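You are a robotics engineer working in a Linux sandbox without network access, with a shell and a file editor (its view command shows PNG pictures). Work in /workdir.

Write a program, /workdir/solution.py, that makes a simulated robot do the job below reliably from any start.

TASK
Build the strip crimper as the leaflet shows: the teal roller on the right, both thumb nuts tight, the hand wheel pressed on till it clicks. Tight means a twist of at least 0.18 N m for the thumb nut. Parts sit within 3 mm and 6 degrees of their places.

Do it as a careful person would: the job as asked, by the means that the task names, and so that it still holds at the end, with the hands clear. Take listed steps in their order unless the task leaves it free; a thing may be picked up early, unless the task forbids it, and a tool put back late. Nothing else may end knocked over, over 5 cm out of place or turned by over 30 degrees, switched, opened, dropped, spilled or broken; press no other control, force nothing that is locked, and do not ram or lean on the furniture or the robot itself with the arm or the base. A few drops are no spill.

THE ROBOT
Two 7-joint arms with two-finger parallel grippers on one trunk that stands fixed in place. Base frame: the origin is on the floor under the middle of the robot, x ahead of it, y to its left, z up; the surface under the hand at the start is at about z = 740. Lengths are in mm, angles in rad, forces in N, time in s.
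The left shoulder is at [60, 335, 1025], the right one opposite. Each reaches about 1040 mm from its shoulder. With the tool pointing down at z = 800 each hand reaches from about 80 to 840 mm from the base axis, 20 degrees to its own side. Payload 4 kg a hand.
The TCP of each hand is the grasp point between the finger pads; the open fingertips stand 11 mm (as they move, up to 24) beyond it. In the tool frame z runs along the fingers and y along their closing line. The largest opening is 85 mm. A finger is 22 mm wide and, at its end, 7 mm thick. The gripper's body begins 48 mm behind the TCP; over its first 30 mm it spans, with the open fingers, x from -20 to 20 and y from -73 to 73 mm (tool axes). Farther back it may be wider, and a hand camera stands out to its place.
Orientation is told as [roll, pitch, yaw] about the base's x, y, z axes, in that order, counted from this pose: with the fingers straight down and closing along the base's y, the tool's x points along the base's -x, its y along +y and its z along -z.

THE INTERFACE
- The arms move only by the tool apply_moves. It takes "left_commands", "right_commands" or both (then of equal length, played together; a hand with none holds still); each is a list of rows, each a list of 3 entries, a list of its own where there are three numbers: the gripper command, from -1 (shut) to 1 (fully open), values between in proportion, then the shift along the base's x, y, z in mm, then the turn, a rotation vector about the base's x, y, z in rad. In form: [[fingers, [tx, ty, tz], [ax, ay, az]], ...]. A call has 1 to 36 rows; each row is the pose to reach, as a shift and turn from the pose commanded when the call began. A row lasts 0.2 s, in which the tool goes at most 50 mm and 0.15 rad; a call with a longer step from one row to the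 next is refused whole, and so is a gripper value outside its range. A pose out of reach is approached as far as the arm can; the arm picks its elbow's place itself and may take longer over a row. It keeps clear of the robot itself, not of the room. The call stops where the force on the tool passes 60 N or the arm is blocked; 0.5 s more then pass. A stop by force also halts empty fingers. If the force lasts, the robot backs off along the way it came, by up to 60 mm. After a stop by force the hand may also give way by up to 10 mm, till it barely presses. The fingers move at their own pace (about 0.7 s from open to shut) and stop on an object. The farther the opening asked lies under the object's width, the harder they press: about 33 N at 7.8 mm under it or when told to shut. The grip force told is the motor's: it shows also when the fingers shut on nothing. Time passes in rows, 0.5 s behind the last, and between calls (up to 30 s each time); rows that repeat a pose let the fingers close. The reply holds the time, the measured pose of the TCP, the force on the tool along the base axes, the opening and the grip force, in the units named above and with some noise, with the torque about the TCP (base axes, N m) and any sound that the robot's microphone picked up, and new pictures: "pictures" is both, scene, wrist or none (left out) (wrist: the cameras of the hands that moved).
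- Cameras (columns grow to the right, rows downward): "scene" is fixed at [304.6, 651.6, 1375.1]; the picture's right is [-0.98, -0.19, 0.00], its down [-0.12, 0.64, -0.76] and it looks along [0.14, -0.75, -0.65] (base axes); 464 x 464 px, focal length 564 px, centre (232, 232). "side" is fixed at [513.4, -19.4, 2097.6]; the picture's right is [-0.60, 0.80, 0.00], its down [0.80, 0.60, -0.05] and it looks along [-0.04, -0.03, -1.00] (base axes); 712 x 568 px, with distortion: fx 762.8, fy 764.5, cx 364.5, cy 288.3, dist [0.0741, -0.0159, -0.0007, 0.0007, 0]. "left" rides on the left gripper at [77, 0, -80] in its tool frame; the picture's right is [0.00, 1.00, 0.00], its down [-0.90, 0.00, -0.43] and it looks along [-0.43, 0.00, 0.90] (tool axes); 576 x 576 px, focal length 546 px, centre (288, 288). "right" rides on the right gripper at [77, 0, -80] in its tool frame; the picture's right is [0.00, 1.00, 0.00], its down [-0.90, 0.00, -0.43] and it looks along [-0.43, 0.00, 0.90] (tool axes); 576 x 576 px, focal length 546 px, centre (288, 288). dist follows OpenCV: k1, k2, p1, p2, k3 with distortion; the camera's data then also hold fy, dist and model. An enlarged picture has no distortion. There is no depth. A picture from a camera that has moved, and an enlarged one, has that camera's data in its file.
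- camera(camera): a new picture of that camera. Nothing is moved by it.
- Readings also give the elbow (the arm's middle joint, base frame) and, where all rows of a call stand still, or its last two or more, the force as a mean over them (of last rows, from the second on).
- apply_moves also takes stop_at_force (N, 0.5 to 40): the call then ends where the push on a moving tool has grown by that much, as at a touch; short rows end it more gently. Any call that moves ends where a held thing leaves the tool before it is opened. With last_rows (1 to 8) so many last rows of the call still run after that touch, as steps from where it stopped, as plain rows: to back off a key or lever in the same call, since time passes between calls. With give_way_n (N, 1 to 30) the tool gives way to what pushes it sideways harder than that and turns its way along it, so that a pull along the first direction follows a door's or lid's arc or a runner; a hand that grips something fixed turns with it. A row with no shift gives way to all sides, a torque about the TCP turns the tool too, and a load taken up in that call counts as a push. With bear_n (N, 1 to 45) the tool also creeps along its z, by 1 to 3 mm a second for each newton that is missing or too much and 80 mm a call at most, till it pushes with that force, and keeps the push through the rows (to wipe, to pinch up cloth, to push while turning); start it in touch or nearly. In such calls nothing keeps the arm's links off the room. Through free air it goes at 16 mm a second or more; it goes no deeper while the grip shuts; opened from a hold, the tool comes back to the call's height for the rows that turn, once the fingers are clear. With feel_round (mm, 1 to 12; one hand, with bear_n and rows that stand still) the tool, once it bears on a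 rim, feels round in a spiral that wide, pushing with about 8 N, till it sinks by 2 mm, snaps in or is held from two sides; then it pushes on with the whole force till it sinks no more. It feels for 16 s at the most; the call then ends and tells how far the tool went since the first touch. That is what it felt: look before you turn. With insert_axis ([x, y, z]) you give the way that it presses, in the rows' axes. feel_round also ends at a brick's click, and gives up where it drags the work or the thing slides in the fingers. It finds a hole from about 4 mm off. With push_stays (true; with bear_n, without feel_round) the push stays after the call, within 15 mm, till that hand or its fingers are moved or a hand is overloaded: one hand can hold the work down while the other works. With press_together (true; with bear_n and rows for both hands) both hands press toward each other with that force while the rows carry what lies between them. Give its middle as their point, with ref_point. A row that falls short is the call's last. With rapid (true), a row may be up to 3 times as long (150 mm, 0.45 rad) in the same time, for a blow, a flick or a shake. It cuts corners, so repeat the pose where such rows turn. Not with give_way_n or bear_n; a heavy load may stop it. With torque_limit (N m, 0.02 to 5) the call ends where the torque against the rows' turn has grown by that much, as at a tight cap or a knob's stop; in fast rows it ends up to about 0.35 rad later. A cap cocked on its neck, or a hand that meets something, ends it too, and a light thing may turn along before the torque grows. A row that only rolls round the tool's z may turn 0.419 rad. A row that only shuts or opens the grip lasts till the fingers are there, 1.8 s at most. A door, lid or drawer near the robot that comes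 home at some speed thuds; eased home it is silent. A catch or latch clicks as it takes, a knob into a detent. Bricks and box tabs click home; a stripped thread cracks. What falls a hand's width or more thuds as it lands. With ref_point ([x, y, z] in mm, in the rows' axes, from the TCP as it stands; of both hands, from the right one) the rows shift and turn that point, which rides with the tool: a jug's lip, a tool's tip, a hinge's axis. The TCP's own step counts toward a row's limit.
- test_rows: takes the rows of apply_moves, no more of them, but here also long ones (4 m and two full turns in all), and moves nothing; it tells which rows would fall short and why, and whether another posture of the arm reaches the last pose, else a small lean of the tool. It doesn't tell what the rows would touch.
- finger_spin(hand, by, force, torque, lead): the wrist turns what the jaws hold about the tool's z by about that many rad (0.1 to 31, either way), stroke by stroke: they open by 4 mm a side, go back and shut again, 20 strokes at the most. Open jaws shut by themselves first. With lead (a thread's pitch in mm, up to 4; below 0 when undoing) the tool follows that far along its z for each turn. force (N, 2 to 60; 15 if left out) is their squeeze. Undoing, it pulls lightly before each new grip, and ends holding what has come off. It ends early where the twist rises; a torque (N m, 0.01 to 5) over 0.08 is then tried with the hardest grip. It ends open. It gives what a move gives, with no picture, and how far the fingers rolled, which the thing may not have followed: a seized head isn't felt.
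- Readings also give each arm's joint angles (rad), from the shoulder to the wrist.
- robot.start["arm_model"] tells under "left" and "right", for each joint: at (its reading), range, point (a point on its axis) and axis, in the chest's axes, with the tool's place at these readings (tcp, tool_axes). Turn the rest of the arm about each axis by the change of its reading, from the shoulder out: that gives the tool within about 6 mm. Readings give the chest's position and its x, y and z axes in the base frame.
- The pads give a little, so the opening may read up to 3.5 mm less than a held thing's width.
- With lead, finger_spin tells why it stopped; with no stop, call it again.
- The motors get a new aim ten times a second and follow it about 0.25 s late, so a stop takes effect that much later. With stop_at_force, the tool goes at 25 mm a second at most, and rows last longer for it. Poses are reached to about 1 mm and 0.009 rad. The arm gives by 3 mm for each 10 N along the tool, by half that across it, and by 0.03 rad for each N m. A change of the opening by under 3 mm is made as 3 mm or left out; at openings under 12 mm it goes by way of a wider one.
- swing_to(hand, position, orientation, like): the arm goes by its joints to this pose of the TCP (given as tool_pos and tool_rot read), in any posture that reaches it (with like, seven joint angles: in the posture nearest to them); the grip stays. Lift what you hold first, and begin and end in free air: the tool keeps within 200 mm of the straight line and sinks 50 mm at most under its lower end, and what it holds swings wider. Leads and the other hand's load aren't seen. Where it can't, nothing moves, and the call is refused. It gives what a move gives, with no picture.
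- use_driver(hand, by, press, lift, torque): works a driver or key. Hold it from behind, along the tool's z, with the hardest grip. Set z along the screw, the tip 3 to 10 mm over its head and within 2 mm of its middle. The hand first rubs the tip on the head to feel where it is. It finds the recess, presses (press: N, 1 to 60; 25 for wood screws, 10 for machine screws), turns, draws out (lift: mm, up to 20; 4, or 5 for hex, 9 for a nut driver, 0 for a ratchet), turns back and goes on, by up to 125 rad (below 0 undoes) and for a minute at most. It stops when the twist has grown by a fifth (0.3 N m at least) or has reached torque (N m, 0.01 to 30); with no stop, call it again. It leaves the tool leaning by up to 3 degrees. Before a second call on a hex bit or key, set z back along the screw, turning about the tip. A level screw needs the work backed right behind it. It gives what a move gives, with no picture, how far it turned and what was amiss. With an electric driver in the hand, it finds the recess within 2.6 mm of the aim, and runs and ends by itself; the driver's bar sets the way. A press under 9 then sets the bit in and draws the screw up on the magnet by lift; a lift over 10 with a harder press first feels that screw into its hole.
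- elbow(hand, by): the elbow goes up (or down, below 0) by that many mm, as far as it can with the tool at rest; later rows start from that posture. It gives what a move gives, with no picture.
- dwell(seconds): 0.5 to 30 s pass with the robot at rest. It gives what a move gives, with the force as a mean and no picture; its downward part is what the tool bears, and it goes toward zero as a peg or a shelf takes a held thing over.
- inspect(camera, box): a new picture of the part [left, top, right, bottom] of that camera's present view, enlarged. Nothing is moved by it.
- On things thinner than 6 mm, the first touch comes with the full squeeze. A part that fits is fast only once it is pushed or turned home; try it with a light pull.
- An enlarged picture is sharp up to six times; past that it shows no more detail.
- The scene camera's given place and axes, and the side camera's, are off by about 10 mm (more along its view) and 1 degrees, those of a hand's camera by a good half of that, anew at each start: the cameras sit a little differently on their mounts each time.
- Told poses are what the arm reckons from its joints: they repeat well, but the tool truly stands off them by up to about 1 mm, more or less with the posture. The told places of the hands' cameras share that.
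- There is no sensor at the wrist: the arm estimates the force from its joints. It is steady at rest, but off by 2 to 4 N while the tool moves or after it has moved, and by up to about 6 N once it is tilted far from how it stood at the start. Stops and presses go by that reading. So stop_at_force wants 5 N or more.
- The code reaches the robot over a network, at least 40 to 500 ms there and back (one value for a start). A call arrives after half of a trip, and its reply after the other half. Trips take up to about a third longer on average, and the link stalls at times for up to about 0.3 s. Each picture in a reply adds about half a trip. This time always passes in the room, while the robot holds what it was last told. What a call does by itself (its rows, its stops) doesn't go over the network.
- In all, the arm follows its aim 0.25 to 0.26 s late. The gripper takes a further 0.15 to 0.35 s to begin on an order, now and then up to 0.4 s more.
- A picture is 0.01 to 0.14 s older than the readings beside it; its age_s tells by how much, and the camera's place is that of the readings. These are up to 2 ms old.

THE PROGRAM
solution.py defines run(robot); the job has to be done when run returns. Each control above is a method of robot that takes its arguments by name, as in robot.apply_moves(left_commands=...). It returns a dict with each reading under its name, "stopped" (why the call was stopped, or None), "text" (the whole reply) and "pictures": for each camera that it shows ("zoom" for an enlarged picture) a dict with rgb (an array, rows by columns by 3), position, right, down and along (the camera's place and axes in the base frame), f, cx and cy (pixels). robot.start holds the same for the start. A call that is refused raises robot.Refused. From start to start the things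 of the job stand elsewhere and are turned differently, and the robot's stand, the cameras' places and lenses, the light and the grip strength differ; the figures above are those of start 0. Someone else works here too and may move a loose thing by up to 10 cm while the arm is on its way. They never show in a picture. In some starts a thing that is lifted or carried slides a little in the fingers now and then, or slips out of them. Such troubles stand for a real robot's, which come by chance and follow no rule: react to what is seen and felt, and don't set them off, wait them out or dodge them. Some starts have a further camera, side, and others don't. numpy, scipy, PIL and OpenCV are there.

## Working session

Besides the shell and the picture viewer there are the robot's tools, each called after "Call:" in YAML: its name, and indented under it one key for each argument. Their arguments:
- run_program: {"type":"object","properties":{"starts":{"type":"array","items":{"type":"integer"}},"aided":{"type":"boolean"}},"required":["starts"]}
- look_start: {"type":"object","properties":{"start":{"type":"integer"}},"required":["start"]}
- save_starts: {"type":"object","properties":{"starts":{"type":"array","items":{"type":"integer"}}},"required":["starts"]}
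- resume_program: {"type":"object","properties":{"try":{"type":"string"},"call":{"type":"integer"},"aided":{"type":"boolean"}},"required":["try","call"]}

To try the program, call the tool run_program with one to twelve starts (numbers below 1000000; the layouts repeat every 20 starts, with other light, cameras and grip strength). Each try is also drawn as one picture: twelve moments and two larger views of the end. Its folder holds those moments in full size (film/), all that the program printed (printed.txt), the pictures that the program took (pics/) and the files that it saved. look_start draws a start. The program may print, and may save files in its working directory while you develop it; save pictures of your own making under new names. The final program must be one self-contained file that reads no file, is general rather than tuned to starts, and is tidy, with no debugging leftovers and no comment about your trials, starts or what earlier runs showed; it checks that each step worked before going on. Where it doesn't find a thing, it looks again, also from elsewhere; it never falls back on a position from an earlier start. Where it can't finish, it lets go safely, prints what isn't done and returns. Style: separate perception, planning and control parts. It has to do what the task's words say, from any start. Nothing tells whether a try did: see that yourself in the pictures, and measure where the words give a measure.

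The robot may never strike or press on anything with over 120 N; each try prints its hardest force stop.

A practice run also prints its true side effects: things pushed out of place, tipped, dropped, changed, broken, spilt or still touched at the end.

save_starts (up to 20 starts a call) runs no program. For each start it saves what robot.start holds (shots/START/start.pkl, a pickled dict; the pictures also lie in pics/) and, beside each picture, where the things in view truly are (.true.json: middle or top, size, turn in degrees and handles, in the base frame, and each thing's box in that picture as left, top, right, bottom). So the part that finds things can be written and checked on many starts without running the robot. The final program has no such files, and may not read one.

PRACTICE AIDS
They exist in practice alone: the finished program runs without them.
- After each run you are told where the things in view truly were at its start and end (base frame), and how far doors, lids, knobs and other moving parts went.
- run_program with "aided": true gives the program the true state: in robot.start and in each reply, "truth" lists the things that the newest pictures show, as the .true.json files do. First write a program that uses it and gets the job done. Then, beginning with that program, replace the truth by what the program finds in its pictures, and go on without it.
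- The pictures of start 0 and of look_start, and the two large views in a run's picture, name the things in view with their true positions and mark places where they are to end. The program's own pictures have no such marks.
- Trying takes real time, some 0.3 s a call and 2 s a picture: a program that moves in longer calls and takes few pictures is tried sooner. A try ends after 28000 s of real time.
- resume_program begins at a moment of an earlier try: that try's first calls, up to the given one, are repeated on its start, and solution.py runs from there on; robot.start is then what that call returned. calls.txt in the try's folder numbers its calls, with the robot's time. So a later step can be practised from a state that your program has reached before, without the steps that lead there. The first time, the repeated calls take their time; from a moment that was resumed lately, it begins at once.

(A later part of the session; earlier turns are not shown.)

```bash
cd /workdir; cat src/e_finding.py src/f_arm.py
```

```text
# =============================================================================
# Perception: finding and measuring the parts
# =============================================================================

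SURE = 0.38  # the share of a part's edges that has to be confirmed
COLOUR_MERIT = 5


def blobs(mask):
    """The middle, area and radius, in pixels, of each patch of a mask."""
    brush = cv2.getStructuringElement(cv2.MORPH_ELLIPSE, (3, 3))
    mask = cv2.morphologyEx(mask.astype(np.uint8), cv2.MORPH_OPEN, brush)
    mask = cv2.morphologyEx(mask, cv2.MORPH_CLOSE, brush, iterations=2)
    for contour in cv2.findContours(mask, cv2.RETR_EXTERNAL, cv2.CHAIN_APPROX_SIMPLE)[0]:
        hull = cv2.convexHull(contour)
        moments = cv2.moments(hull)
        if moments['m00'] >= 20:
            yield (np.array([moments['m10'], moments['m01']]) / moments['m00'],
                   moments['m00'] + cv2.arcLength(hull, True) / 2, cv2.minEnclosingCircle(hull)[1])


def patches(picture, kind, parts, relief):
    """Unexplained patches of a kind's colour: where each would rest, and how well its size and surroundings suit."""
    known = picture.silhouette([part.triangles for part in parts])
    alike = picture.silhouette([part.triangles for part in parts if part.kind.colour == kind.colour])
    mask = (picture.glint > 0.3) & ~known if kind.colour == 'steel' else picture.masks[kind.colour] & ~alike
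    ground = picture.masks['table'] | picture.masks['wood'] | known
    for (middle, area, radius), (least, most, size, height) in product(blobs(mask), kind.looks):
        spot = relief.meeting(picture.eye, picture.ray(middle), height)
        scale = picture.scale(spot)
        misfit = max(0, *np.log([least * scale ** 2 / area, area / (most * scale ** 2),
                                 0.65 * size * scale / radius, 0.8 * radius / (size * scale)]))
        ring = middle + circle(1.1 * radius + 6 * scale)
        column, row = ring[picture.contains(ring)].round().astype(int).T
        free = picture.masks['free'][row, column]
        surround = ground[row, column][free].sum() / (free.sum() + 1)
        if misfit < 1.0 and surround > 0.35 and spot[2] < TABLE + 100:
            yield (spot - max(0, height - kind.height / 2) * Z,
                   np.exp(-(misfit / 0.45) ** 2) * surround * (0.5 if known[int(middle[1]), int(middle[0])] else 1))


def sightings(pictures, kind, parts, relief):
    """Places where a part of that kind may be, the likeliest first."""
    seen = [patch for picture in pictures for patch in patches(picture, kind, parts, relief)]
    places = []
    while seen:
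        spots, weights = (np.array(column) for column in zip(*seen))
        near = np.linalg.norm((spots[:, None] - spots)[..., :2], axis=2) < max(14, 0.4 * kind.areas[0] ** 0.5)
        group = near[(near @ weights).argmax()]
        spot = np.average(spots[group], 0, weights[group])
        chances = sum(picture.shows(spot) for picture in pictures)
        places.append((weights[group].sum() / (max(chances, group.sum()) + 0.5), spot))
        seen = [patch for patch, taken in zip(seen, group) if not taken]
    return [spot for merit, spot in sorted(places, key=lambda place: -place[0]) if merit > 0.04]


def view_size(kind):
    """The width, in mm, of an enlarged picture that suits a kind."""
    return max(90, 2.7 * kind.radius)


def postures(kind, tilts):
    """Orientations in which to try a kind, for the given tilts (in degrees) from upright."""
    step = np.clip(5.0 / kind.radius, 0.07, 0.4)
    for tilt in np.radians(tilts):
        if tilt > np.pi / 2 and kind.reversible:
            continue
        count = max(1, round(2 * np.pi * abs(np.sin(tilt)) / step))
        if kind.period < np.pi:
            spins = [0] if not kind.period else np.arange(3 if count == 1 else 2) * kind.period / (3 if count == 1 else 2)
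        elif count == 1:
            spins = np.arange(0, kind.period, step)
        else:
            spins, count = np.arange(0, kind.period, np.pi / 2), round(2 * np.pi / step)
        for azimuth in np.arange(count) * 2 * np.pi / count:
            for spin in spins:
                yield turn(azimuth * Z) @ turn(tilt * Y) @ turn(spin * Z)


def crossing(eyes, rays):
    """The point nearest to all the rays, and by how much they miss it."""
    across = [np.eye(3) - np.outer(ray, ray) for ray in unit(rays)]
    point = np.linalg.solve(sum(across) + 1e-9 * np.eye(3), sum(a @ eye for a, eye in zip(across, eyes)))
    return point, max(np.linalg.norm(a @ (point - eye)) for a, eye in zip(across, eyes))


def colour_share(pictures, kind, pose, screens):
    """The share of the part's faces that show its colour; faces behind other things count half."""
    points, normals = kind.shape.surface
    points, normals = carry(pose, points + 0.1 * normals), normals @ pose[:3, :3].T
    matching = total = 0.0
    for picture in pictures:
        pixels, facing = picture.project(points), (normals * unit(picture.eye - points)).sum(1)
        seen = np.flatnonzero(picture.contains(pixels) & (facing > 0.15))
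        seen = seen[~hidden(points[seen], picture.eye, carry(pose, kind.shape.triangles))]
        total += facing[seen].sum() / 2
        for triangles in (*picture.screens, *screens):
            seen = seen[~hidden(points[seen], picture.eye, triangles)]
        column, row = pixels[seen].round().astype(int).T
        matching += facing[seen] @ picture.masks[kind.colour][row, column]
        total += facing[seen].sum() / 2
    return matching / (total + 1)


def evidence(pictures, kind, pose, screens, chance=0.35):
    """The share of the edges that are confirmed, and a merit that also rises with their length."""
    matches = [EdgeMatch(picture, kind.shape, pose, 0.7, screens) for picture in pictures]
    support = np.concatenate([match.support(0.35) for match in matches])
    extents = np.concatenate([match.extents() for match in matches])
    return extents @ support / (extents.sum() + 4), extents @ (support - chance)


def loose_doubt(kind, place, tilt):
    return [place, place, place, tilt, tilt, tilt if kind.period else 1e-4]


def supported(kind, pose, relief):
    """Whether a part could rest there, neither sunk into anything nor afloat."""
    points = carry(pose, kind.shape.surface[0])
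    return points[:, 2].min() > TABLE - 3 and np.median(relief.gaps(points, 0)) > -1 and relief.gaps(points, 4).min() < 30


def best_fits(pictures, kind, spot, orientations, screens, relief):
    """Fits the kind round a spot, beginning from the orientations that match the pictures best."""
    first, span, tries = pictures[0], view_size(kind) / 5, []
    for axes in orientations:
        tries.append((*search_shift(first, kind.shape, frame(spot, axes), span, 1.0, screens), axes))
    ranked = []
    for score, ray, axes in sorted(tries, key=lambda entry: -entry[0])[:24]:
        place = first.eye + ray * (spot[2] - first.eye[2]) / ray[2]
        others = [search_shift(picture, kind.shape, frame(place, axes), span, 1.0, screens) for picture in pictures[1:]]
        place, miss = crossing([picture.eye for picture in pictures], [ray, *(other[1] for other in others)])
        ranked.append((score + sum(other[0] for other in others) - 0.05 * miss, frame(place, axes)))
    fits = []
    for _, pose in sorted(ranked, key=lambda entry: -entry[0])[:6]:
        pose = fit_pose(pictures, kind.shape, pose, loose_doubt(kind, 4, 0.2), [2.5, 1.8, 1.2, 0.7, 0.4], screens)
        coloured = colour_share(pictures, kind, pose, screens)
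        if coloured > 0.1 and supported(kind, pose, relief):
            share, merit = evidence(pictures, kind, pose, screens)
            fits.append((share, merit + COLOUR_MERIT * coloured * kind.radius, pose))
    return fits


def resting_rods(relief, places, yaws):
    """The middles and directions of pins that lie at those places on whatever is under them."""
    along, slopes = np.linspace(-22, 22, 12), np.tan(np.linspace(-0.8, 0.8, 17))
    level = np.c_[np.cos(yaws), np.sin(yaws), 0 * yaws]
    under = -relief.gaps(places[:, None] + along[:, None] * level[:, None], 0)
    lifts = (under[:, None] - slopes[:, None] * along).max(2) + 4 * np.hypot(slopes, 1)
    return places + lifts.min(1)[:, None] * Z, unit(level + slopes[lifts.argmin(1), None] * Z)


def stripe_score(picture, relief, middles, directions):
    """How well each pin's axis runs along a bright line, with none beside it or beyond its ends."""
    def glint(along, aside):
        points = middles[:, None] + along[:, None] * directions[:, None] + aside * np.cross(Z, directions)[:, None]
        pixels = picture.project(points)
        column, row = np.clip(pixels.round().astype(int), 0, len(picture.rgb) - 1).transpose(2, 0, 1)
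        seen = picture.contains(pixels) & picture.masks['free'][row, column] & ~relief.hides(points, picture.eye)
        return np.where(seen, picture.glint[row, column], 0.2).mean(1)

    body = np.linspace(-21, 21, 12)
    return glint(body, 0) - 0.25 * (glint(body[::3], 6) + glint(body[::3], -6) + glint(np.array([-27, -25, 25, 27]), 0))


def measure_lying_pin(pictures, start, relief, span):
    """A lying pin mirrors the ground and shows only as a bright line; gives how clear that is, and its pose."""
    middle, yaw = start[:3, 3], 0.0
    for along, aside, swing, step in ((span, span, np.pi / 2, 2.0), (8, 2, 0.1, 0.5)):
        grid = np.meshgrid(*(np.arange(-reach, reach + 0.01, pace) for reach, pace in
                             ((along, max(step, 1)), (aside, step), (swing, 0.05 * step))))
        ahead, across, swings = (axis.ravel() for axis in grid)
        middles, directions = resting_rods(relief, middle + np.c_[ahead, across, 0 * ahead] @ turn(yaw * Z).T, yaw + swings)
        scores = np.array([stripe_score(picture, relief, middles, directions) for picture in pictures])
        best = (scores.mean(0) + scores.min(0)).argmax()
        middle, yaw = middles[best], heading(directions[best])
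    direction = directions[best] * np.copysign(1, directions[best] @ start[:3, 2])
    return 0.85 * scores[:, best].mean(), frame(middle, turn(turn_onto(start[:3, 2], direction)) @ start[:3, :3])


def measure_part(pictures, kind, spot, screens, relief):
    """The pose of a part near that spot, from two close pictures, and the share of its edges confirmed."""
    fits = [(0.0, -np.inf, frame(spot))]
    for tilts in ((0, 180), (67, 90, 113), (18, 42, 138, 162)):
        fits += best_fits(pictures, kind, spot, postures(kind, tilts), screens, relief)
        share, _, pose = max(fits, key=lambda fit: fit[1])
        if share > 0.6:
            break
        if kind.name == 'pin' and 0 in tilts:
            lying = measure_lying_pin(pictures, frame(spot), relief, 18)
            if lying[0] > max(share, SURE):
                return lying
    return share, pose


def settled(kind, pose):
    """The pose stood exactly on end or on its side if it is nearly so; a round part gets a level y axis."""
    tilt, hinge = angle_between(Z, pose[:3, 2]), unit(turn_onto(Z, pose[:3, 2]))
    if abs(wrap(tilt, np.pi / 2)) < 0.12:
        pose = turned(pose, -wrap(tilt, np.pi / 2) * hinge)
    if abs(wrap(tilt, np.pi)) < 0.12:
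        return pose
    spin = heading(hinge @ pose[:3, :3]) - np.pi / 2
    if kind.period:
        spin = wrap(spin, np.pi / 2) if kind.period >= np.pi and abs(wrap(spin, np.pi / 2)) < 0.12 else 0
    return turned(pose, spin * pose[:3, 2])


def confirm_part(pictures, kind, pose, screens, relief):
    """Fits a part where it was last seen; gives the share of its edges that the last picture confirms, and its pose."""
    if kind.name == 'pin' and abs(pose[2, 2]) < 0.75:
        share, pose = measure_lying_pin(pictures, pose, relief, 6)
        return 1.3 * share, pose
    last, fits = pictures[-1], []
    _, ray = search_shift(last, kind.shape, pose, 9, 0.7, screens)
    for place in (pose[:3, 3], last.eye + ray * (pose[2, 3] - last.eye[2]) / ray[2]):
        fit = fit_pose(pictures, kind.shape, frame(place, pose[:3, :3]), [2.5, 2.5, 0.2, 0.005, 0.005, 0.1],
                       [3, 2, 1.2, 0.7, 0.4], screens, np.eye(3))
        fits.append((evidence([last], kind, fit, screens)[0], fit))
    return max(fits, key=lambda fit: fit[0])


def search_slide(picture, shape, pose, span):
    """Slides a held part between the finger pads by up to `span` mm; gives the best score and pose."""
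    shrink = max(1, round(0.5 * picture.scale(pose[:3, 3])))
    index, _, along = picture.outline(shape, pose)
    steps = np.arange(-span, span + 0.1, 0.6)
    slides = np.stack(np.meshgrid(steps, [0], steps), -1).reshape(-1, 3) @ picture.tool[:3, :3].T
    every = len(index) // 200 + 1
    pixels = picture.project(carry(pose, shape.points[index[::every]]) + slides[:, None])
    maps = picture.edge_map(shrink)
    column, row = np.clip((pixels / shrink).round().astype(int), 0, maps.shape[1] - 1).transpose(2, 0, 1)
    scores = maps[edge_directions(along[::every]), row, column].sum(1) * every
    return scores.max(), shifted(pose, slides[scores.argmax()])


def measure_held(picture, kind, expected):
    """The pose in the tool frame of a part between the fingers, where it may have slid or, less likely, swung."""
    axes, start = picture.tool[:3, :3], picture.tool @ expected

    def fit(guess, doubt, handicap):
        pose = fit_pose([picture], kind.shape, guess, doubt, [1.2, 0.7, 0.4, 0.3], axes=axes)
        share, merit = evidence([picture], kind, pose, (), 0.2)
        return merit * (1 - handicap), share, pose

    fits = [fit(start, [0.5, 0.2, 0.5, 0.005, 0.01, 0.01], 0),
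            fit(search_slide(picture, kind.shape, start, 10)[1], [1.5, 0.3, 1.5, 0.005, 0.015, 0.01], 0.05)]
    for greatest in (0.5, 1.6):
        tries = [search_slide(picture, kind.shape, turned(start, swing * axes[:, 1], carry(picture.tool, 14 * Z)), 7)
                 for swing in np.outer(np.arange(0.08, greatest, 0.08), (-1, 1)).ravel()]
        tries.sort(key=lambda entry: -entry[0])
        fits += [fit(guess, [2, 0.5, 2, 0.02, 0.06, 0.05], 0.18) for _, guess in tries[:3]]
        _, share, pose = max(fits, key=lambda fit: fit[0])
        if share > 0.3:
            break
    return share, inverse(picture.tool) @ pose


def measure_base(pictures, pose, screens, reaches=(4, 2.5, 1.5, 0.8, 0.5)):
    """Fits the base where it was last seen; gives the share of its edges confirmed, and its pose."""
    pose = fit_pose(pictures, SHAPES['base'], pose, [3, 3, 1.5, 0.004, 0.004, 0.03], reaches, screens)
    return edge_score(pictures, SHAPES['base'], pose, 0.5, screens), pose


def measure_built(pictures, kind, home, screens, rises):
    """Fits a part at its place in the crimper, free to stand too high or turned; gives share and pose."""
    spins = np.arange(4) * kind.period / 4 if kind.period < np.pi else [0]
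    fits = []
    for spin in np.unique(spins):
        for rise in rises:
            start = shifted(turned(home, spin * Z), rise * Z)
            pose = fit_pose(pictures, kind.shape, start, [0.3, 0.3, 4, 0.02, 0.02, 0.1], [2, 1.2, 0.7, 0.4], screens)
            fits.append((*evidence(pictures, kind, pose, screens), pose))
    share, _, pose = max(fits, key=lambda fit: fit[1])
    return share, pose
# =============================================================================
# Planning: what an arm can reach, and the ways between poses
# =============================================================================

def tool_axes(yaw, tilt=(0, 0, 0)):
    return turn(tilt) @ turn(yaw * Z) @ DOWN


def yaw_and_tilt(axes):
    tilt = turn_onto(-Z, axes[:, 2])
    return heading((turn(-tilt) @ axes @ DOWN)[:, 0]), tilt


class Arm:
    """An arm's geometry, taken with the elbow straight above the line from shoulder to wrist."""

    def __init__(self, model, chest):
        self.model, self.chest, points = model, chest, np.array(model['point'])
        self.shoulder = points[1] + chest
        self.outward = np.sign(self.shoulder[1])
        self.upper = np.linalg.norm(points[3] - points[1])
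        self.fore = np.linalg.norm(points[5] - points[3])
        self.hand = np.linalg.norm(model['tcp'] - points[5])
        self.failed_poses = []
        self.roll_sense = np.sign(np.dot(model['axis'][6], model['tool_axes'][2]))

    def tool_pose(self, joints):
        model = self.model
        pose = frame(model['tcp'], np.transpose(model['tool_axes']))
        for index in reversed(range(7)):
            pose = turned(pose, (joints[index] - model['at'][index]) * unit(model['axis'][index]), model['point'][index])
        return shifted(pose, self.chest)

    def wrist(self, poses):
        return poses[..., :3, 3] - self.hand * poses[..., :3, 2]

    def posture(self, poses):
        """For each pose: shoulder-wrist span, elbow's place, and the three wrist angles."""
        line = self.wrist(poses) - self.shoulder
        span = np.linalg.norm(line, axis=1)
        along = line / span[:, None]
        side = unit(np.cross(Z, along))
        share = np.clip((self.upper ** 2 + span ** 2 - self.fore ** 2) / (2 * self.upper * span), -1, 1)[:, None]
        elbow = self.upper * (share * along + np.sqrt(1 - share ** 2) * np.cross(along, side))
        fore = unit(line - elbow)
        local = np.stack([np.cross(side, fore), side, fore], 1) @ poses[:, :3, :3] * (-1, -1, 1)
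        twist = np.arctan2(local[:, 1, 2], local[:, 0, 2])
        roll = np.arctan2(local[:, 2, 1], -local[:, 2, 0])
        return span, self.shoulder + elbow, twist, np.arccos(np.clip(local[:, 2, 2], -1, 1)), roll

    def strain(self, poses):
        """How near each pose is to the arm's limits: 0 is easy, infinity is out of reach."""
        span, elbow, twist, bend, roll = self.posture(poses)
        wrist = self.wrist(poses)
        across = np.maximum(-self.outward * poses[:, 1, 3], -self.outward * wrist[:, 1])
        lean = (unit(elbow - self.shoulder) * unit((wrist - self.shoulder) * (1, 1, 0))).sum(1)
        total = np.zeros(len(poses))
        for value, easy, limit in ((span, 660, 715), (-span, -310, -262), (-lean, -0.3, 0.1), (across, 120, 255),
                                   (abs(twist), 1.3, 2.3), (bend, 1.7, 1.98), (-bend, -0.7, -0.3), (abs(roll), 2.2, 2.8)):
            excess = np.maximum((value - easy) / (limit - easy), 0)
            total += np.where(excess > 1, np.inf, excess ** 2)
        return total

    def swivel(self, pose, elbow):
        """How far the elbow has swung outward from straight up."""
        along = unit(self.wrist(pose) - self.shoulder)
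        side = unit(np.cross(Z, along))
        return self.outward * np.arctan2((elbow - self.shoulder) @ side, (elbow - self.shoulder) @ np.cross(along, side))

    def sweep(self, start, goal, roll, pace):
        """Poses round the shoulder from start to goal, turning the way that the last joint allows."""
        (yaw, tilt), (goal_yaw, goal_tilt) = yaw_and_tilt(start[:3, :3]), yaw_and_tilt(goal[:3, :3])
        here, there = (np.array([np.hypot(*p[:2]), heading(p), p[2]])
                       for p in (start[:3, 3] - self.shoulder, goal[:3, 3] - self.shoulder))
        length = np.linalg.norm((there - here) * (1, max(here[0], there[0]), 1))
        ways = []
        for swing in wrap(goal_yaw - yaw) + 2 * np.pi * np.array([0, -1, 1]):
            count = int(max(length / pace, (abs(swing) + np.linalg.norm(goal_tilt - tilt)) / 0.13)) + 1
            shares = np.arange(1, count + 1) / count
            reach, bearing, height = (here + shares[:, None] * (there - here)).T
            poses = np.tile(np.eye(4), (count, 1, 1))
            poses[:, :3, 3] = self.shoulder + np.c_[reach * np.cos(bearing), reach * np.sin(bearing), height]
            poses[:, :3, :3] = (turn(tilt + shares[:, None] * (goal_tilt - tilt))
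                                @ turn(np.outer(yaw + shares * swing, Z)) @ DOWN)
            ways.append((abs(np.unwrap(np.r_[roll, self.posture(poses)[4]])[-1]), poses))
        return min(ways, key=lambda way: way[0])[1]


def unwinding(joints):
    """Joint angles that lead from any posture to a plain one, by way of an upright upper arm and a straight wrist."""
    joints = np.clip(joints, -2.9, 2.9)
    upright = [joints[0], 0, joints[0], 1.8, joints[4], 0, joints[6]]
    return [*np.linspace(joints, upright, 5)[1:], *np.linspace(upright, (0, 0.35, 0, 1.45, 0, 1.35, 0), 5)[1:]]


def straight(start, goal, pace, turn_pace=0.1):
    shift, swing = goal[:3, 3] - start[:3, 3], turn_vector(goal[:3, :3] @ start[:3, :3].T)
    count = int(max(np.linalg.norm(shift) / pace, np.linalg.norm(swing) / turn_pace)) + 1
    return [shifted(turned(start, swing * n / count), shift * n / count) for n in range(1, count + 1)]
```

```bash
cd /workdir; cat src/g_planning.py
```

```text
# =============================================================================
# Planning: the world as last seen, grips, viewpoints and routes
# =============================================================================

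CARRY_HEIGHT = TABLE + BASE_HEIGHT + NECK_TOP + 14
FREE_HEIGHT = CARRY_HEIGHT + 22
SWING_HEIGHT = TABLE + LEAFLET_RISE
STEEPEST_TILT = 1.02


@dataclass(eq=False)
class Thing:
    name: str
    pose: np.ndarray

    @property
    def kind(self):
        return KINDS[self.name]

    @property
    def place(self):
        return self.pose[:3, 3]

    @property
    def triangles(self):
        return carry(self.pose, SHAPES[self.name].triangles)


class World:
    """What stands where. The poses of built-in parts are kept in the frame of the base."""

    def __init__(self):
        self.fixtures, self.loose, self.built = {}, [], {}
        self.bare_table = None
        self.reliefs = {}

    @property
    def base(self):
        return self.fixtures['base']

    def parts(self):
        return [*self.loose, *(Thing(part.name, self.base @ part.pose) for part in self.built.values())]

    def things(self, without=None):
        fixtures = [Thing(name, pose) for name, pose in self.fixtures.items()]
        return [thing for thing in fixtures + self.parts() if thing is not without]

    def near(self, name, spot, distance):
        """Whether a part of that name is known within that distance of the spot."""
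        return any(part.name == name and np.linalg.norm((part.place - spot)[:2]) < distance for part in self.parts())

    def relief(self, without=None):
        key = np.round([thing.pose[:3] * (100, 100, 100, 2) for thing in self.things(without)]).tobytes()
        if key not in self.reliefs:
            self.reliefs = {**dict(list(self.reliefs.items())[-2:]), key: Relief(self, without)}
        return self.reliefs[key]

    def home(self, seat, spin=0.0):
        """A part's pose at its seat: upright, and straight under the point where it enters."""
        mouth = carry(self.base, (seat.x, seat.y, seat.mouth))
        return frame(mouth + (seat.pose()[2, 3] - seat.mouth) * Z, turn((heading(self.base[:, 0]) + spin) * Z))

    def screens(self, spot, reach, without=None):
        """The triangles of the things that may hide something within that reach of the spot."""
        found = [thing.triangles for thing in self.things(without)]
        return [triangles for triangles in found
                if (np.maximum(triangles.min((0, 1)) - spot, spot - triangles.max((0, 1)))[:2] < reach).all()]


class Relief:
    """The height of everything on the table, also widened by several margins."""

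    PLAN, WALL = Plan(1), 2000

    def __init__(self, world, without=None):
        heights = np.full(self.PLAN.shape, TABLE, np.float32)
        triangles = [thing.triangles for thing in world.things(without) if thing.name != 'leaflet']
        triangles = np.vstack([np.zeros((0, 3, 3)), *triangles])
        tops, corners = triangles[..., 2].max(1), np.rint(16 * (triangles[..., :2] - self.PLAN.CORNER)).astype(np.int32)
        for index in tops.argsort():
            cv2.fillConvexPoly(heights, corners[index, :, ::-1].copy(), max(float(tops[index]), TABLE), shift=4)
        if 'leaflet' in world.fixtures:
            x, y = self.PLAN.lines()
            across, behind = (row[0] * x + row[1] * y + row[3] for row in np.float32(inverse(world.fixtures['leaflet'])[:2]))
            sheet = TABLE + behind * LEAFLET_RISE / LEAFLET_RUN
            heights = np.where(abs(across) < LEAFLET_WIDTH / 2 + 5, np.maximum(heights, sheet), heights)
            heights[(behind > LEAFLET_RUN + 10) | (y < world.bare_table[:, 1].min())] = self.WALL
        self.layers = {0: heights}

    def gaps(self, points, margin):
        """How high the points stand above whatever lies within that margin of them."""
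        if margin not in self.layers:
            brush = cv2.getStructuringElement(cv2.MORPH_ELLIPSE if margin < 9 else cv2.MORPH_RECT, (2 * margin + 1,) * 2)
            self.layers[margin] = cv2.dilate(self.layers[0], brush)
        return points[..., 2] - self.layers[margin][self.PLAN.cells(points)]

    def meeting(self, eye, ray, height):
        """The first point of a downward ray that comes within that height of what is under it."""
        points = eye + np.outer(np.arange(TABLE + 120, TABLE - 2, -2) - eye[2], ray / min(ray[2], -1e-3))
        return points[(self.gaps(points, 0) < height + 1).argmax()]

    def hides(self, points, eye):
        """Which points lie behind something as seen from eye."""
        return np.any([self.gaps(points + way * unit(eye - points), 0) < 0 for way in range(4, 70, 5)], 0)

    def crowding(self, tool, opening, width):
        """The cost of how near the hand comes to things there; infinite if it would touch."""
        fingers, body = (carry(tool, points) for points in gripper_points(opening, width))
        if self.gaps(fingers, 1).min() < 0.25 or self.gaps(body, 4).min() < 3:
            return np.inf
        return (2.0 * (self.gaps(fingers, 4).min() < 0.25) + 0.7 * (self.gaps(fingers, 8).min() < 0.25)
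                + 2.0 * (self.gaps(body, 10).min() < 8))

    def resting(self, part):
        """The part's pose at the height where it rests on what is under it, if that is near its measured one."""
        gap = np.percentile(self.gaps(carry(part.pose, part.kind.shape.points), 0), 4)
        return shifted(part.pose, -gap * Z) if abs(gap) < 2.5 else part.pose


@dataclass
class Grip:
    pose: np.ndarray  # of the tool, in the part's frame
    width: float
    opening: float
    cost: float


def spread(length, spacing, most):
    """An odd number of values, evenly spread over that length round zero."""
    half = min(int(length / 2 / spacing), most)
    return np.arange(-half, half + 1) * length / 2 / max(half, 1)


@cache
def face_holds(length, breadth, width):
    """Tool poses that hold a pair of faces, in their frame (y across them, z along them), and a cost for each."""
    leans = np.outer((0, 0.15, 0.3, 0.45, 0.6, 0.79, 0.96, 1.2, np.pi / 2, 1.95, 2.18, 2.36, 2.55, 2.9, np.pi), (-1, 1))
    lean, x, z, aside, depth = (axis.ravel() for axis in np.meshgrid(
        leans.ravel()[1:-1], spread(0.7 * breadth, 6, 3), spread(0.6 * length, 5, 2), (0, -4, 4, -8, 8), (2.5, 5, 9)))
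    poses = np.tile(np.eye(4), (len(lean), 1, 1))
    poses[:, :3, :3] = turn(np.outer(lean, Y)) @ DOWN
    poses[:, :3, 3] = np.c_[x, 0 * x, z] + np.einsum('nij,nj->ni', poses[:, :3, :3], np.c_[aside, 0 * x, depth - fingertip(width)])
    return poses, 3 + 0.2 * abs(aside) + abs(x) / 12


@cache
def grip_table(kind):
    """For each pair of faces of a kind: their distance, points on them, tool poses that hold them, and costs."""
    plain = frame((kind.tip * Z), DOWN)
    rows = []
    for yaw, width, breadth, cost in kind.sides:
        face = frame(np.mean(kind.band) * Z, turn(yaw * Z))
        poses, costs = face_holds(np.ptp(kind.band), breadth, width)
        best = [turned(shifted(plain, fingertip(width) * Z), yaw * Z)]
        best += [frame(axes=turn(np.pi * X)) @ best[0]] * kind.reversible
        rows.append((face, width, (breadth, np.ptp(kind.band)), np.vstack([best, face @ poses]), cost + np.r_[[0] * len(best), costs]))
    for side in (-1, 1):
        face = frame(axes=turn(side * np.pi / 2 * X))
        poses, costs = face_holds(*kind.ends[::-1], kind.height)
        rows.append((face, kind.height, kind.ends, face @ poses, costs + 3))
    return [(width, carry(face, np.stack(np.meshgrid(spread(size[0], 1.5, 30), 0, spread(size[1], 0.8, 10)), -1).reshape(-1, 3)), poses, costs)
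            for face, width, size, poses, costs in rows]


def looseness(tools, width, contact):
    """For each tool pose, the cost of how little of a face's points lies between the pads."""
    across, along = (np.einsum('nkj,nj->nk', contact - tools[:, None, :3, 3], tools[:, :3, axis]) for axis in (0, 2))
    depth = fingertip(width) - along
    held = (depth > 0.4) & (abs(across) < 10.5) & (abs(across) - depth < 7.6)
    (left, right), (shallow, deep) = ((np.where(held, v, 99).min(1), np.where(held, v, -99).max(1)) for v in (across, depth))
    share = np.hypot(right - left, deep - shallow) / min(np.linalg.norm(np.ptp(contact, axis=0)), 14)
    return np.where((deep > 2.2) & (share > 0.45), 4 * np.maximum(1 - share, 0) + 1.2 * np.maximum(4.5 - deep, 0), np.inf)


def effort(arm, tools):
    """The cost of the arm's posture at each tool pose."""
    tilt = np.arccos(np.clip(-tools[:, 2, 2], -1, 1))
    costs = np.full(len(tools), np.inf)
    upright = tilt < STEEPEST_TILT
    if upright.any():
        poses = tools[upright]
        strain = np.maximum(arm.strain(poses), arm.strain(frame(80 * Z) @ poses))
        costs[upright] = 3 * strain + 0.25 * abs(arm.posture(poses)[4]) + 2 * tilt[upright] ** 2
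    for pose in arm.failed_poses:
        near = np.linalg.norm(tools[:, :3, 3] - pose[:3, 3], axis=1) < 25
        costs += 6 * (near & ((tools[:, :3, :3] * pose[:3, :3]).sum((1, 2)) > 1 + 2 * np.cos(0.5)))
    return costs


def best_target(arm, relief, hold, width, targets):
    """Of the (cost, pose) pairs that `targets` gives, the cheapest at which a tool at `hold` on the part can let go."""
    targets = targets(hold, width)
    tools = np.array([pose for _, pose in targets]).reshape(-1, 4, 4) @ hold
    costs = effort(arm, tools) + [cost for cost, _ in targets]
    best = np.inf, None
    for index in costs.argsort()[:80]:
        if costs[index] >= best[0]:
            break
        cost = costs[index] + relief.crowding(tools[index], width + 7, width)
        if cost < best[0]:
            best = cost, targets[index][1]
    return best


def possible_grips(arm, relief, part, greatest_lean):
    """Grips on a part, each raised as far as the fingertips need to clear what is under them."""
    kind, pose = part.kind, relief.resting(part)
    for width, contact, holds, costs in grip_table(kind):
        leans = np.arccos(np.clip(abs(holds[:, 2, 2]) if kind.reversible else -holds[:, 2, 2], -1, 1))
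        tools = pose @ holds
        slant = abs(tools[:, 2, 1])
        usable = (leans < greatest_lean + 0.01) & (slant < 0.45) & (tools[:, 2, 2] < -np.cos(STEEPEST_TILT))
        if not usable.any():
            continue
        tools, costs = tools[usable], (costs + leans + 10 * slant)[usable] + effort(arm, tools[usable])
        for spare, extra in ((13, 0), (7, 1), (4, 3)):
            fingers = gripper_points(width + spare, width)[0]
            lifts = np.maximum(0.5 - relief.gaps(fingers @ tools[:, :3, :3].transpose(0, 2, 1) + tools[:, None, :3, 3], 1).min(1), 0)
            raised = tools.copy()
            raised[:, 2, 3] += lifts
            totals = costs + extra + np.minimum(0.5 * lifts, 1.5) + looseness(raised, width, carry(pose, contact))
            for hold, total in zip(inverse(pose) @ raised[np.isfinite(totals)], totals[np.isfinite(totals)]):
                yield Grip(hold, width, width + spare, total)


def best_grip(arm, relief, part, targets, greatest_lean=np.pi):
    """The cheapest grip that can both take the part and set it at one of the targets, or None."""
    kind, pose = part.kind, relief.resting(part)
    best, placing = None, defaultdict(dict)
    for grip in sorted(possible_grips(arm, relief, part, greatest_lean), key=lambda grip: grip.cost):
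        bound = best.cost if best else np.inf
        if grip.cost >= bound:
            break
        hold, tool = upended(kind, grip.pose), pose @ grip.pose
        alike = placing[(grip.width, *hold[2 * (kind.period <= np.pi):3, :3].round(2).ravel())]
        place = tuple(inverse(hold)[:3, 3].round())
        if grip.cost + alike.get(place, 0 if len(alike) < 8 else np.inf) >= bound:
            continue
        grip.cost += max(relief.crowding(shifted(tool, -back * tool[:3, 2]), grip.opening, grip.width) for back in (0, 20))
        if grip.cost < bound:
            if place not in alike:
                alike[place] = best_target(arm, relief, hold, grip.width, targets)[0]
            grip.cost += alike[place]
            best = grip if grip.cost < bound else best
    return best


def upended(kind, tool):
    """A tool pose in the part's frame, told from the nearer end if the part is alike at both ends."""
    return frame(axes=turn(np.pi * X)) @ tool if kind.reversible and tool[2, 2] > 0 else tool


def seat_targets(world, seat, leeway=0.0):
    """For any hold, the poses in which a part may be let go at its seat."""
    kind, phase = seat.kind, 0.0
    if kind.name == 'teal roller':
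        phase = TOOTH_PITCH / 2 - heading(world.built['yellow roller'].pose[:, 0])
    period = kind.period or np.pi / 12
    targets = [(5 * extra, world.base @ seat.pose(spin, seat.catch + seat.slack + extra))
               for spin in phase + period * np.arange(round(2 * np.pi / period)) for extra in {0, leeway}]
    return lambda hold, width: targets


def free_spots(world, relief, arm, kind, near):
    """Level spots with room for a part, well within the arm's reach, each with a cost."""
    room = 20 + 10 * int(kind.radius / 10)
    table = np.c_[world.bare_table, np.full(len(world.bare_table), TABLE)]
    table = table[(table[:, 0] > table[:, 0].min() + 60 + room) & (abs(table[:, 1]) < 450)]
    steps = np.arange(room - 100, 101 - room, 10)
    cork = np.stack(np.meshgrid(steps, steps, [8]), -1).reshape(-1, 3)
    spots = np.vstack([table, *(carry(world.fixtures[name], cork) for name in ('roller board', 'frame board'))])
    spots = spots[relief.gaps(spots, room) > -1]
    reach = np.linalg.norm((spots - arm.shoulder)[:, :2], axis=1)
    costs = (np.linalg.norm((spots - near)[:, :2], axis=1) / 150 + ((reach - 440) / 90) ** 2
             + 1.5 * (relief.gaps(spots, 60) < -12) + 1.5 * (relief.gaps(spots, 110) < -70))
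    chosen = []
    for index in costs.argsort():
        if len(chosen) < 6 and all(np.linalg.norm(spots[index] - other) > 60 for _, other in chosen):
            chosen.append((costs[index], spots[index]))
    return chosen


def table_targets(world, relief, arm, kind, near):
    """For any hold, poses to set a part down in: best upright, else on its side, upside down or as it is held."""
    spots = free_spots(world, relief, arm, kind, near)

    def targets(hold, width):
        closing, fingers = unit(hold[:3, 1] * (1, 1, 0)), carry(hold, gripper_points(width + 7, width)[0])
        yaws = np.arange(16) * np.pi / 8
        ways = [(0, np.eye(3), yaws), (30, turn(np.pi * X), yaws[::2]), (45, DOWN @ hold[:3, :3].T, yaws[::2])]
        if kind.height > 10 and abs(hold[2, 1]) < 0.5:
            ways += [(15, np.array([Z, side, np.cross(Z, side)]), np.pi / 2 + np.array([0, np.pi]))
                     for side in (closing, -closing)]
        found = []
        for way_cost, axes, yaws in ways:
            height = -(kind.shape.points @ axes[2]).min()
            drop = max(0, 0.4 - (fingers @ axes[2]).min() - height)
            found += [(way_cost + cost + 2.5 * drop, frame(spot + (height + drop) * Z, rotation @ axes)) for cost, spot in spots
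                      for rotation in turn(np.outer(yaws + heading(spot - arm.shoulder), Z))]
        return found
    return targets


def best_station(arm, relief, spot, now, opening):
    """The cost and the pose for the tool pointing straight down with its TCP at that spot."""
    tools = np.array([frame(spot, tool_axes(yaw)) for yaw in np.arange(24) * np.pi / 12])
    costs = effort(arm, tools) + 0.3 * np.arccos(np.clip(tools[:, :3, 0] @ now[:3, 0], -1, 1))
    costs += [relief.crowding(tool, opening, opening) for tool in tools]
    return costs.min(), tools[costs.argmin()]


def station(arm, place, yaw, pitch):
    """A tool pose that is given for the left arm, mirrored if this is the right one."""
    return frame(np.array(place) * (1, arm.outward, 1), tool_axes(arm.outward * yaw, pitch * Y))


def thirds_of_a_turn(arm, spot):
    """Three poses of the tool pointing down at that spot, evenly spread round its axis."""
    tools = np.array([frame(spot, tool_axes(yaw)) for yaw in np.arange(24) * np.pi / 12])
    tools = tools[effort(arm, tools).reshape(3, 8).sum(0).argmin()::8]
    return tools[arm.posture(tools)[4].argsort()]


@cache
def view_table():
    """Tool poses that show the origin from close by, with the ray to it and a cost."""
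    rows = []
    for tilt in (0 * X, 0.3 * X, -0.3 * X, 0.3 * Y, -0.3 * Y):
        for yaw in np.arange(16) * np.pi / 8:
            axes = tool_axes(yaw, tilt)
            for ahead, aside in ((0.25, -0.2), (0.25, 0.2), (0.7, -0.25), (0.7, 0.25)):
                ray = axes @ unit([-ahead, aside, 1])
                rows.append((frame(-255 * ray - axes @ CAMERA_MOUNT[:3, 3], axes), ray, 3 * np.linalg.norm(tilt)))
    return [np.array(column) for column in zip(*rows)]


def viewpoint(arm, relief, spot, now, slant, earlier):
    """A tool pose for a look at the spot, about `slant` off the vertical and unlike the earlier rays."""
    poses, rays, costs = view_table()
    poses = frame(spot) @ poses
    swing = np.arccos(np.clip(poses[:, :3, 0] @ now[:3, 0], -1, 1))
    costs = costs + effort(arm, poses) + 0.6 * swing + 5 * abs(np.arccos(-rays[:, 2]) - slant)
    costs += 3 * (relief.gaps(spot + 10 * Z - np.arange(25, 200, 5)[:, None, None] * rays, 4).min(0) < 0)
    for ray in earlier:
        costs += 6 * (rays @ ray > np.cos(0.45))
    for index in costs.argsort():
        points = carry(poses[index], np.vstack(gripper_points(85, 85)))
        if np.isfinite(costs[index]) and points[:, 2].min() > FREE_HEIGHT and relief.gaps(points, 15).min() > 10:
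            return poses[index], rays[index]
    return None, None


def lifted(tool, points, height):
    """The tool pose raised so far that these points of it are above that height."""
    return shifted(tool, max(0, height - carry(tool, points)[:, 2].min()) * Z)


def route(arm, relief, start, roll, goal, points, height, pace):
    """Poses from start to goal, both at a safe height; drawn back toward the shoulder where need be."""
    ways = []
    for back in (0, 60, 130):
        ends = [shifted(pose, back * unit((arm.shoulder - pose[:3, 3]) * (1, 1, 0))
                        * (np.hypot(*(pose[:3, 3] - arm.shoulder)[:2]) > 300 + back)) for pose in (start, goal)]
        way = list(arm.sweep(*ends, roll, pace))
        if back:
            way = [*straight(start, ends[0], pace), *way, *straight(ends[1], goal, pace)]
        way = [lifted(pose, points, height) for pose in way]
        ways.append((min(5, min(relief.gaps(carry(pose, points), 4).min() for pose in way)), way))
        if ways[-1][0] == 5:
            break
    return max(ways, key=lambda entry: entry[0])[1]
```

```bash
cd /workdir; cat src/h_hand.py src/i_rig.py
```

```text
# =============================================================================
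# Control: one hand
# =============================================================================

class Setback(Exception):
    """A step did not work out and has to be tried again."""


class Lost(Setback):
    """Something is not where it was thought to be, so the table has to be looked over."""


@contextmanager
def shunning(arm, tool):
    """After a setback, later plans prefer tool poses other than this one."""
    try:
        yield
    except Setback:
        arm.failed_poses.append(tool)
        raise


class Hand:
    """One arm with its gripper and camera. Its poses are in the frame of its own pictures."""

    def __init__(self, robot, side):
        self.robot, self.side = robot, side
        self.arm = Arm(robot.start['arm_model'][side], np.array(robot.start['chest position']))
        self.offsets = [np.zeros(6)]
        self.fingers, self.held, self.width = 1.0, None, None
        self.clicked = self.fell_short = False
        self.read(robot.start)
        self.aim = self.pose
        self.camera = Camera(inverse(self.reading) @ told_pose(robot.start['pictures'][side]))

    def read(self, reply):
        self.reply = reply
        axes = Rotation.from_euler('xyz', reply[f'{self.side}_tool_rot']).as_matrix() @ DOWN
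        self.reading = frame(reply[f'{self.side}_tool_pos'], axes)
        offset = np.mean(self.offsets[-8:], 0)
        self.pose = shifted(turned(self.reading, offset[3:]), offset[:3])
        self.opening = reply[f'{self.side}_opening']
        self.elbow = np.array(reply[f'{self.side}_elbow'])
        self.joints = reply[f'{self.side}_joint angles']
        self.stopped = reply['stopped']
        self.clicked |= any(line.startswith('heard') and ('snap' in line or 'click' in line)
                            for line in reply['text'].splitlines())

    def call(self, control, **arguments):
        try:
            return getattr(self.robot, control)(**arguments)
        except self.robot.Refused as refusal:
            raise Setback(f'the robot refused a call: {refusal}') from refusal

    @property
    def points(self):
        """Points, in the tool frame, on the hand and on what it holds."""
        opening = 5 * np.ceil(self.opening / 5)
        load = [carry(self.held.pose, self.held.kind.shape.points[::5])] if self.held else []
        return np.vstack([*gripper_points(opening, opening - 5), *load])

    @property
    def roll(self):
        return self.arm.roll_sense * self.joints[6]

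    @property
    def tangled(self):
        """Whether the shoulder or the wrist has flipped over, so that joints run into their limits."""
        return self.fell_short or abs(self.joints[0]) > 2.0 or self.joints[1] < -0.15 or self.joints[5] < 0

    @property
    def safe_height(self):
        return CARRY_HEIGHT if self.held else FREE_HEIGHT

    def load_screens(self):
        return [carry(self.pose, self.held.triangles)] if self.held else []

    def play(self, poses, rest=0, **options):
        """Runs through at most 36 poses in one call; true if nothing stopped it."""
        start, poses = self.aim, [*poses, *[poses[-1]] * rest]
        rows = [[self.fingers, (pose[:3, 3] - start[:3, 3]).tolist(),
                 turn_vector(pose[:3, :3] @ start[:3, :3].T).tolist()] for pose in poses]
        self.read(self.call('apply_moves', **{f'{self.side}_commands': rows}, **options))
        self.aim = poses[-1]
        if 'on the row' in self.reply['text']:
            way = unit(poses[-1][:3, 3] - start[:3, 3])
            self.aim = shifted(poses[-1], way * (way @ (self.pose - poses[-1])[:3, 3]))
        elif self.stopped or 'measured one' in self.reply['text']:
            self.aim = self.pose
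        return not self.stopped

    def follow(self, poses, rest=2):
        """Follows a way through free air, piece by piece, keeping the elbow up."""
        poses, goal = list(poses), poses[-1]
        while poses:
            count = 1
            while count < min(len(poses), 30) and self.drift_to(poses[count]) < 1:
                count += 1
            piece, poses = poses[:count], poses[count:]
            self.play_freely(piece, 0 if poses else rest)
            if not -0.6 < self.arm.swivel(self.pose, self.elbow) < 0.35:
                self.raise_elbow()
        if self.off_aim(1.8, 0.025):
            self.aim = self.pose
            self.play_freely(straight(self.aim, goal, 10), 2)

    def play_freely(self, poses, rest):
        if not self.play(poses, rest):
            raise Setback(f'the {self.side} arm was stopped: {self.stopped}')
        if self.off_aim(18, 0.3):
            self.aim, self.fell_short = self.pose, True
            raise Setback(f'the {self.side} arm fell short')

    def off_aim(self, distance, angle):
        return (np.linalg.norm(deviation(self.aim, self.pose), axis=1) > (distance, angle)).any()

    def drift_to(self, pose):
        """A measure of how far the elbow may swing on the way to that pose; 1 is enough for one call."""
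        swing = turn_vector(pose[:3, :3] @ self.aim[:3, :3].T)
        return abs(swing[2]) / 1.1 + np.hypot(*swing[:2]) / 0.4 + np.linalg.norm((pose - self.aim)[:2, 3]) / 600

    def raise_elbow(self):
        aim = self.aim
        self.read(self.call('elbow', hand=self.side, by=200))
        if self.stopped or 'measured one' in self.reply['text']:
            self.aim = self.pose
            self.play(straight(self.aim, aim, 10), 1)

    def untangle(self):
        """Rises high and swings the arm, joint by joint, back into a plain posture."""
        self.play(straight(self.aim, lifted(self.aim, self.points, SWING_HEIGHT), 20), 1)
        for joints in unwinding(self.joints):
            goal = self.arm.tool_pose(joints)
            with suppress(Setback):
                self.read(self.call('swing_to', hand=self.side, position=goal[:3, 3].tolist(), like=joints.tolist(),
                                    orientation=Rotation.from_matrix(goal[:3, :3] @ DOWN).as_euler('xyz').tolist()))
        self.aim, self.fell_short = self.pose, False

    def allowing_for_lag(self, goal):
        """The aim that brings the tool to the goal if it stays as far off its aim as it is now."""
        shift, swing = deviation(self.aim, self.pose)
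        return shifted(turned(goal, swing), np.clip(shift, -2, 2))

    def feel(self, goal, pace=1.0, force=6):
        """Goes straight toward the goal; true if it got there without a touch."""
        poses = straight(self.aim, goal, pace)
        for piece in np.array_split(poses, len(poses) // 34 + 1):
            if not self.play(piece, 1, stop_at_force=force):
                return False
        return True

    def feel_round(self):
        """Bears down lightly and feels round in a small spiral until the held part sinks."""
        self.play([self.aim], 2, bear_n=10, feel_round=2.5, insert_axis=[0, 0, -1])
        self.aim = self.pose

    def spin(self, by, torque):
        """Turns a nut by strokes, following its thread; gives the turns made and whether the torque was reached."""
        self.read(self.call('finger_spin', hand=self.side, by=by, force=15, torque=torque, lead=float(np.sign(by))))
        self.aim, self.fingers = self.pose, float(np.interp(self.opening, OPENINGS, FINGER_COMMANDS))
        return self.reply['fingers rolled'] / (2 * np.pi), 'torque asked for' in (self.stopped or '')

    def set_opening(self, width):
        self.fingers = float(np.interp(width, OPENINGS, FINGER_COMMANDS))
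        self.play([self.aim], 2)

    def take(self, part, width):
        """Shuts the fingers on a part, given in the tool frame; true if they stop at its width."""
        self.set_opening(0)
        self.held, self.width = part, width
        return self.holds()

    def holds(self):
        if self.held and not -4.5 < self.opening - self.width < 2.5:
            self.held = None
        return self.held is not None

    def let_go(self):
        self.set_opening(self.width + 7)
        self.held = None

    def look(self, point=None, size=None):
        """A picture of the whole view, or of `size` mm round a point."""
        if point is None:
            reply = self.call('camera', camera=self.side)
            data = reply['pictures'][self.side]
        else:
            lens = self.robot.start['pictures'][self.side]
            width = len(lens['rgb'])
            local = carry(inverse(self.pose @ self.camera.mount), point)
            half = np.clip(lens['f'] * size / local[2], width / 6, width) / 2
            middle = np.clip((lens['cx'], lens['cy']) + lens['f'] * local[:2] / local[2], half, width - half)
            reply = self.call('inspect', camera=self.side, box=np.r_[middle - half, middle + half].round().tolist())
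            data = reply['pictures']['zoom']
        picture = Picture(data, self.camera)
        self.offsets.append(np.r_[(picture.tool - self.reading)[:3, 3],
                                  turn_vector(picture.tool[:3, :3] @ self.reading[:3, :3].T)])
        self.pose = picture.tool
        picture.screens.append(carry(self.pose, finger_screen(self.opening)))
        return picture
# =============================================================================
# Control: getting about with two arms, and looking round
# =============================================================================

PARKED = (470, 410, 1040), 0.6, 0
SURVEY_VIEWS = (((380, 50, 1090), 0, 0.3), ((520, 50, 1090), 0, 0), ((520, 220, 1090), 0.2, 0),
                ((380, 220, 1090), 0.2, 0.3), ((380, 370, 1090), 0.5, 0.3), ((520, 370, 1090), 0.5, 0))
SURVEY_OFFSETS = np.array([[0, 0, 0], [-25, -45, -40], [-25, 45, -40], [0, 130, 0], [-60, -80, -70]])
SEARCH_ORDER = ('teal roller', 'plate', 'guide', 'wheel', 'yellow roller', 'nut', 'washer', 'spacer', 'pin')


class Rig:
    """Both arms. One works while the other is parked."""

    def __init__(self, robot, world):
        self.world = world
        self.hands = [Hand(robot, side) for side in ('left', 'right')]
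        self.working = min(self.hands, key=lambda hand: abs(hand.pose[1, 3]))

    @property
    def holder(self):
        return next((hand for hand in self.hands if hand.held), None)

    @property
    def clicked(self):
        return any(hand.clicked for hand in self.hands)

    def forget_clicks(self):
        for hand in self.hands:
            hand.clicked = False

    def rise(self, hand):
        goal = lifted(hand.aim, hand.points, hand.safe_height)
        if goal[2, 3] > hand.aim[2, 3] + 1:
            hand.follow(straight(hand.aim, goal, 8 if hand.held else 15), 1)

    def travel(self, hand, goal):
        """Goes at a safe height to the goal, or to the place above it, with the other hand out of the way."""
        if hand is not self.working:
            self.park(self.working)
            self.working = hand
        self.rise(hand)
        if hand.tangled:
            hand.untangle()
        points, height = hand.points, hand.safe_height
        hand.follow(route(hand.arm, self.world.relief(), hand.aim, hand.roll, lifted(goal, points, height),
                          points, height, 25 if hand.held else 38))

    def park(self, hand):
        self.working = hand
        self.travel(hand, station(hand.arm, *PARKED))


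class Scout:
    """Uses the hand cameras to keep the world up to date."""

    def __init__(self, rig, world):
        self.rig, self.world = rig, world
        self.surveys = 0
        self.unaligned = list(rig.hands)
        self.false_sightings = []

    def calibrate(self):
        """Measures how each hand's camera sits on its mount, looking at the fingers against three backgrounds."""
        for hand in sorted(self.rig.hands, key=lambda hand: hand is self.rig.working):
            self.rig.park(hand)
            told_mounts, fits = [], []
            for tool, opening in zip(thirds_of_a_turn(hand.arm, hand.aim[:3, 3]), (60, 45, 68)):
                self.rig.travel(hand, tool)
                hand.set_opening(opening)
                picture = hand.look(carry(hand.pose, (0, 0, 4)), opening + 50)
                told_mounts.append(inverse(hand.reading) @ picture.tool @ hand.camera.told_mount)
                fits.append(measure_mount(picture, hand.opening))
            mount, score = max(fits, key=lambda fit: fit[1])
            if score < 0.5:
                raise Setback(f'the {hand.side} camera does not show the fingers clearly')
            hand.camera.told_mount, hand.camera.mount = mean_pose(told_mounts), mount
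            hand.offsets.clear()
            hand.look()
            self.rig.park(hand)

    def survey(self):
        """Looks over the whole table, each time from other places, and measures the parts not yet known."""
        offset = SURVEY_OFFSETS[self.surveys % len(SURVEY_OFFSETS)]
        self.surveys += 1
        pictures = []
        for hand in sorted(self.rig.hands, key=lambda hand: hand is not self.rig.working):
            self.open_wide(hand)
            own = []
            for place, yaw, pitch in SURVEY_VIEWS:
                self.rig.travel(hand, station(hand.arm, place + offset, yaw, pitch))
                own.append(hand.look())
                own[-1].screens += hand.load_screens()
            if hand.camera.tint is None:
                hand.camera.tint = table_tint(own)
            pictures += own
        self.map_table(pictures)
        for hand in sorted(self.unaligned, key=lambda hand: hand is not self.rig.working):
            self.align_camera(hand)
            self.map_table(pictures)
        self.take_stock(pictures)

    def align_camera(self, hand):
        """Refines the camera's mount by looking down at a nearby fixture from three sides."""
        world = self.world
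        for name in sorted(('roller board', 'frame board', 'base'),
                           key=lambda name: np.linalg.norm(world.fixtures[name][:3, 3] - hand.arm.shoulder))[:2]:
            pose, pictures = world.fixtures[name], []
            for tool in thirds_of_a_turn(hand.arm, np.r_[pose[:2, 3], TABLE + 280]):
                self.rig.travel(hand, tool)
                pictures.append(hand.look())
            if refine_mount(pictures, SHAPES[name], pose, world.screens(pose[:3, 3], 120)):
                break
        self.unaligned.remove(hand)

    def open_wide(self, hand):
        if not hand.held and hand.opening < 80:
            self.rig.rise(hand)
            hand.set_opening(85)

    def map_table(self, pictures):
        world, known = self.world, [part.triangles for part in self.world.parts()]
        found = {name: settle_flat(pictures, SHAPES[name], [pose], known) for name, pose in world.fixtures.items()}
        if found.get('leaflet', [0])[0] < 0.5:
            for picture in pictures:
                picture.masks = colour_masks(picture)
            found['leaflet'] = find_leaflet(pictures)
        for picture in pictures:
            picture.masks = colour_masks(picture, [Thing('leaflet', found['leaflet'][1]).triangles])
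        if len(found) == 1 or min(score for score, _ in found.values()) < 0.5:
            for name, fit in find_slabs(pictures, [part.triangles for part in world.built.values()]).items():
                found[name] = max(found.get(name, fit), fit, key=lambda fit: fit[0])
        for name, (score, pose) in found.items():
            if score < (0.45 if name == 'base' else 0.35):
                raise Setback(f'the {name} was not found')
        for name, (_, pose) in found.items():
            if name not in world.fixtures or np.linalg.norm((pose - world.fixtures[name])[:2, 3]) > 8:
                world.loose = []
            world.fixtures[name] = pose
        world.bare_table = find_bare_table(pictures)

    def take_stock(self, pictures):
        world = self.world
        for part in list(world.loose):
            showing = [picture for picture in pictures if picture.shows(part.place)]
            if len(showing) > 1 and colour_share(showing, part.kind, part.pose, []) < 0.09:
                world.loose.remove(part)
        for name in SEARCH_ORDER:
            missing = self.missing(name)
            if missing <= 0:
                continue
            spots = sightings(pictures, KINDS[name], world.parts(), world.relief())
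            if name == 'pin':
                spots = [*carry(world.fixtures['roller board'], HOLDER_PLACES), *spots]
            spots.sort(key=lambda spot: sum(other == name and np.linalg.norm(spot - where) < 12
                                            for other, where in self.false_sightings))
            for spot in spots[:missing + 4]:
                if self.missing(name) and not world.near(name, spot, 9) and not self.examine(KINDS[name], spot):
                    self.doubt(KINDS[name], spot)

    def doubt(self, kind, spot):
        """Notes that no such part was found there, so that other places are tried first."""
        self.false_sightings.append((kind.name, spot))

    def missing(self, name):
        """How many parts of that name are not accounted for."""
        known = [*self.world.parts(), *(hand.held for hand in self.rig.hands if hand.held)]
        return sum(seat.kind.name == name for seat in STEPS) - sum(part.name == name for part in known)

    def close_views(self, spot, size):
        """Enlarged pictures of a spot from two sides."""
        hands = [hand for hand in self.rig.hands if not hand.held]
        hand = min(hands, key=lambda hand: np.linalg.norm(spot - hand.arm.shoulder) - 60 * (hand is self.rig.working))
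        self.open_wide(hand)
        pictures, rays = [], []
        for slant in (0.33, 0.65):
            pose, ray = viewpoint(hand.arm, self.world.relief(), spot, hand.aim, slant, rays)
            if pose is None:
                return []
            self.rig.travel(hand, pose)
            pictures.append(hand.look(spot, size))
            rays.append(ray)
        return pictures

    def examine(self, kind, spot):
        """Measures a part near that spot and notes it as loose; None if there is none."""
        world, pictures = self.world, self.close_views(spot, view_size(kind))
        if not pictures:
            return None
        share, pose = measure_part(pictures, kind, spot, world.screens(spot, 15), world.relief())
        if share < SURE or world.near(kind.name, pose[:3, 3], 4):
            return None
        world.loose.append(Thing(kind.name, settled(kind, pose)))
        return world.loose[-1]

    def locate_base(self, pictures, **options):
        world = self.world
        share, pose = measure_base(pictures, world.base, [part.triangles for part in world.parts()], **options)
        if share < 0.45:
            raise Lost('the base is no longer where it was')
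        world.fixtures['base'] = pose
```

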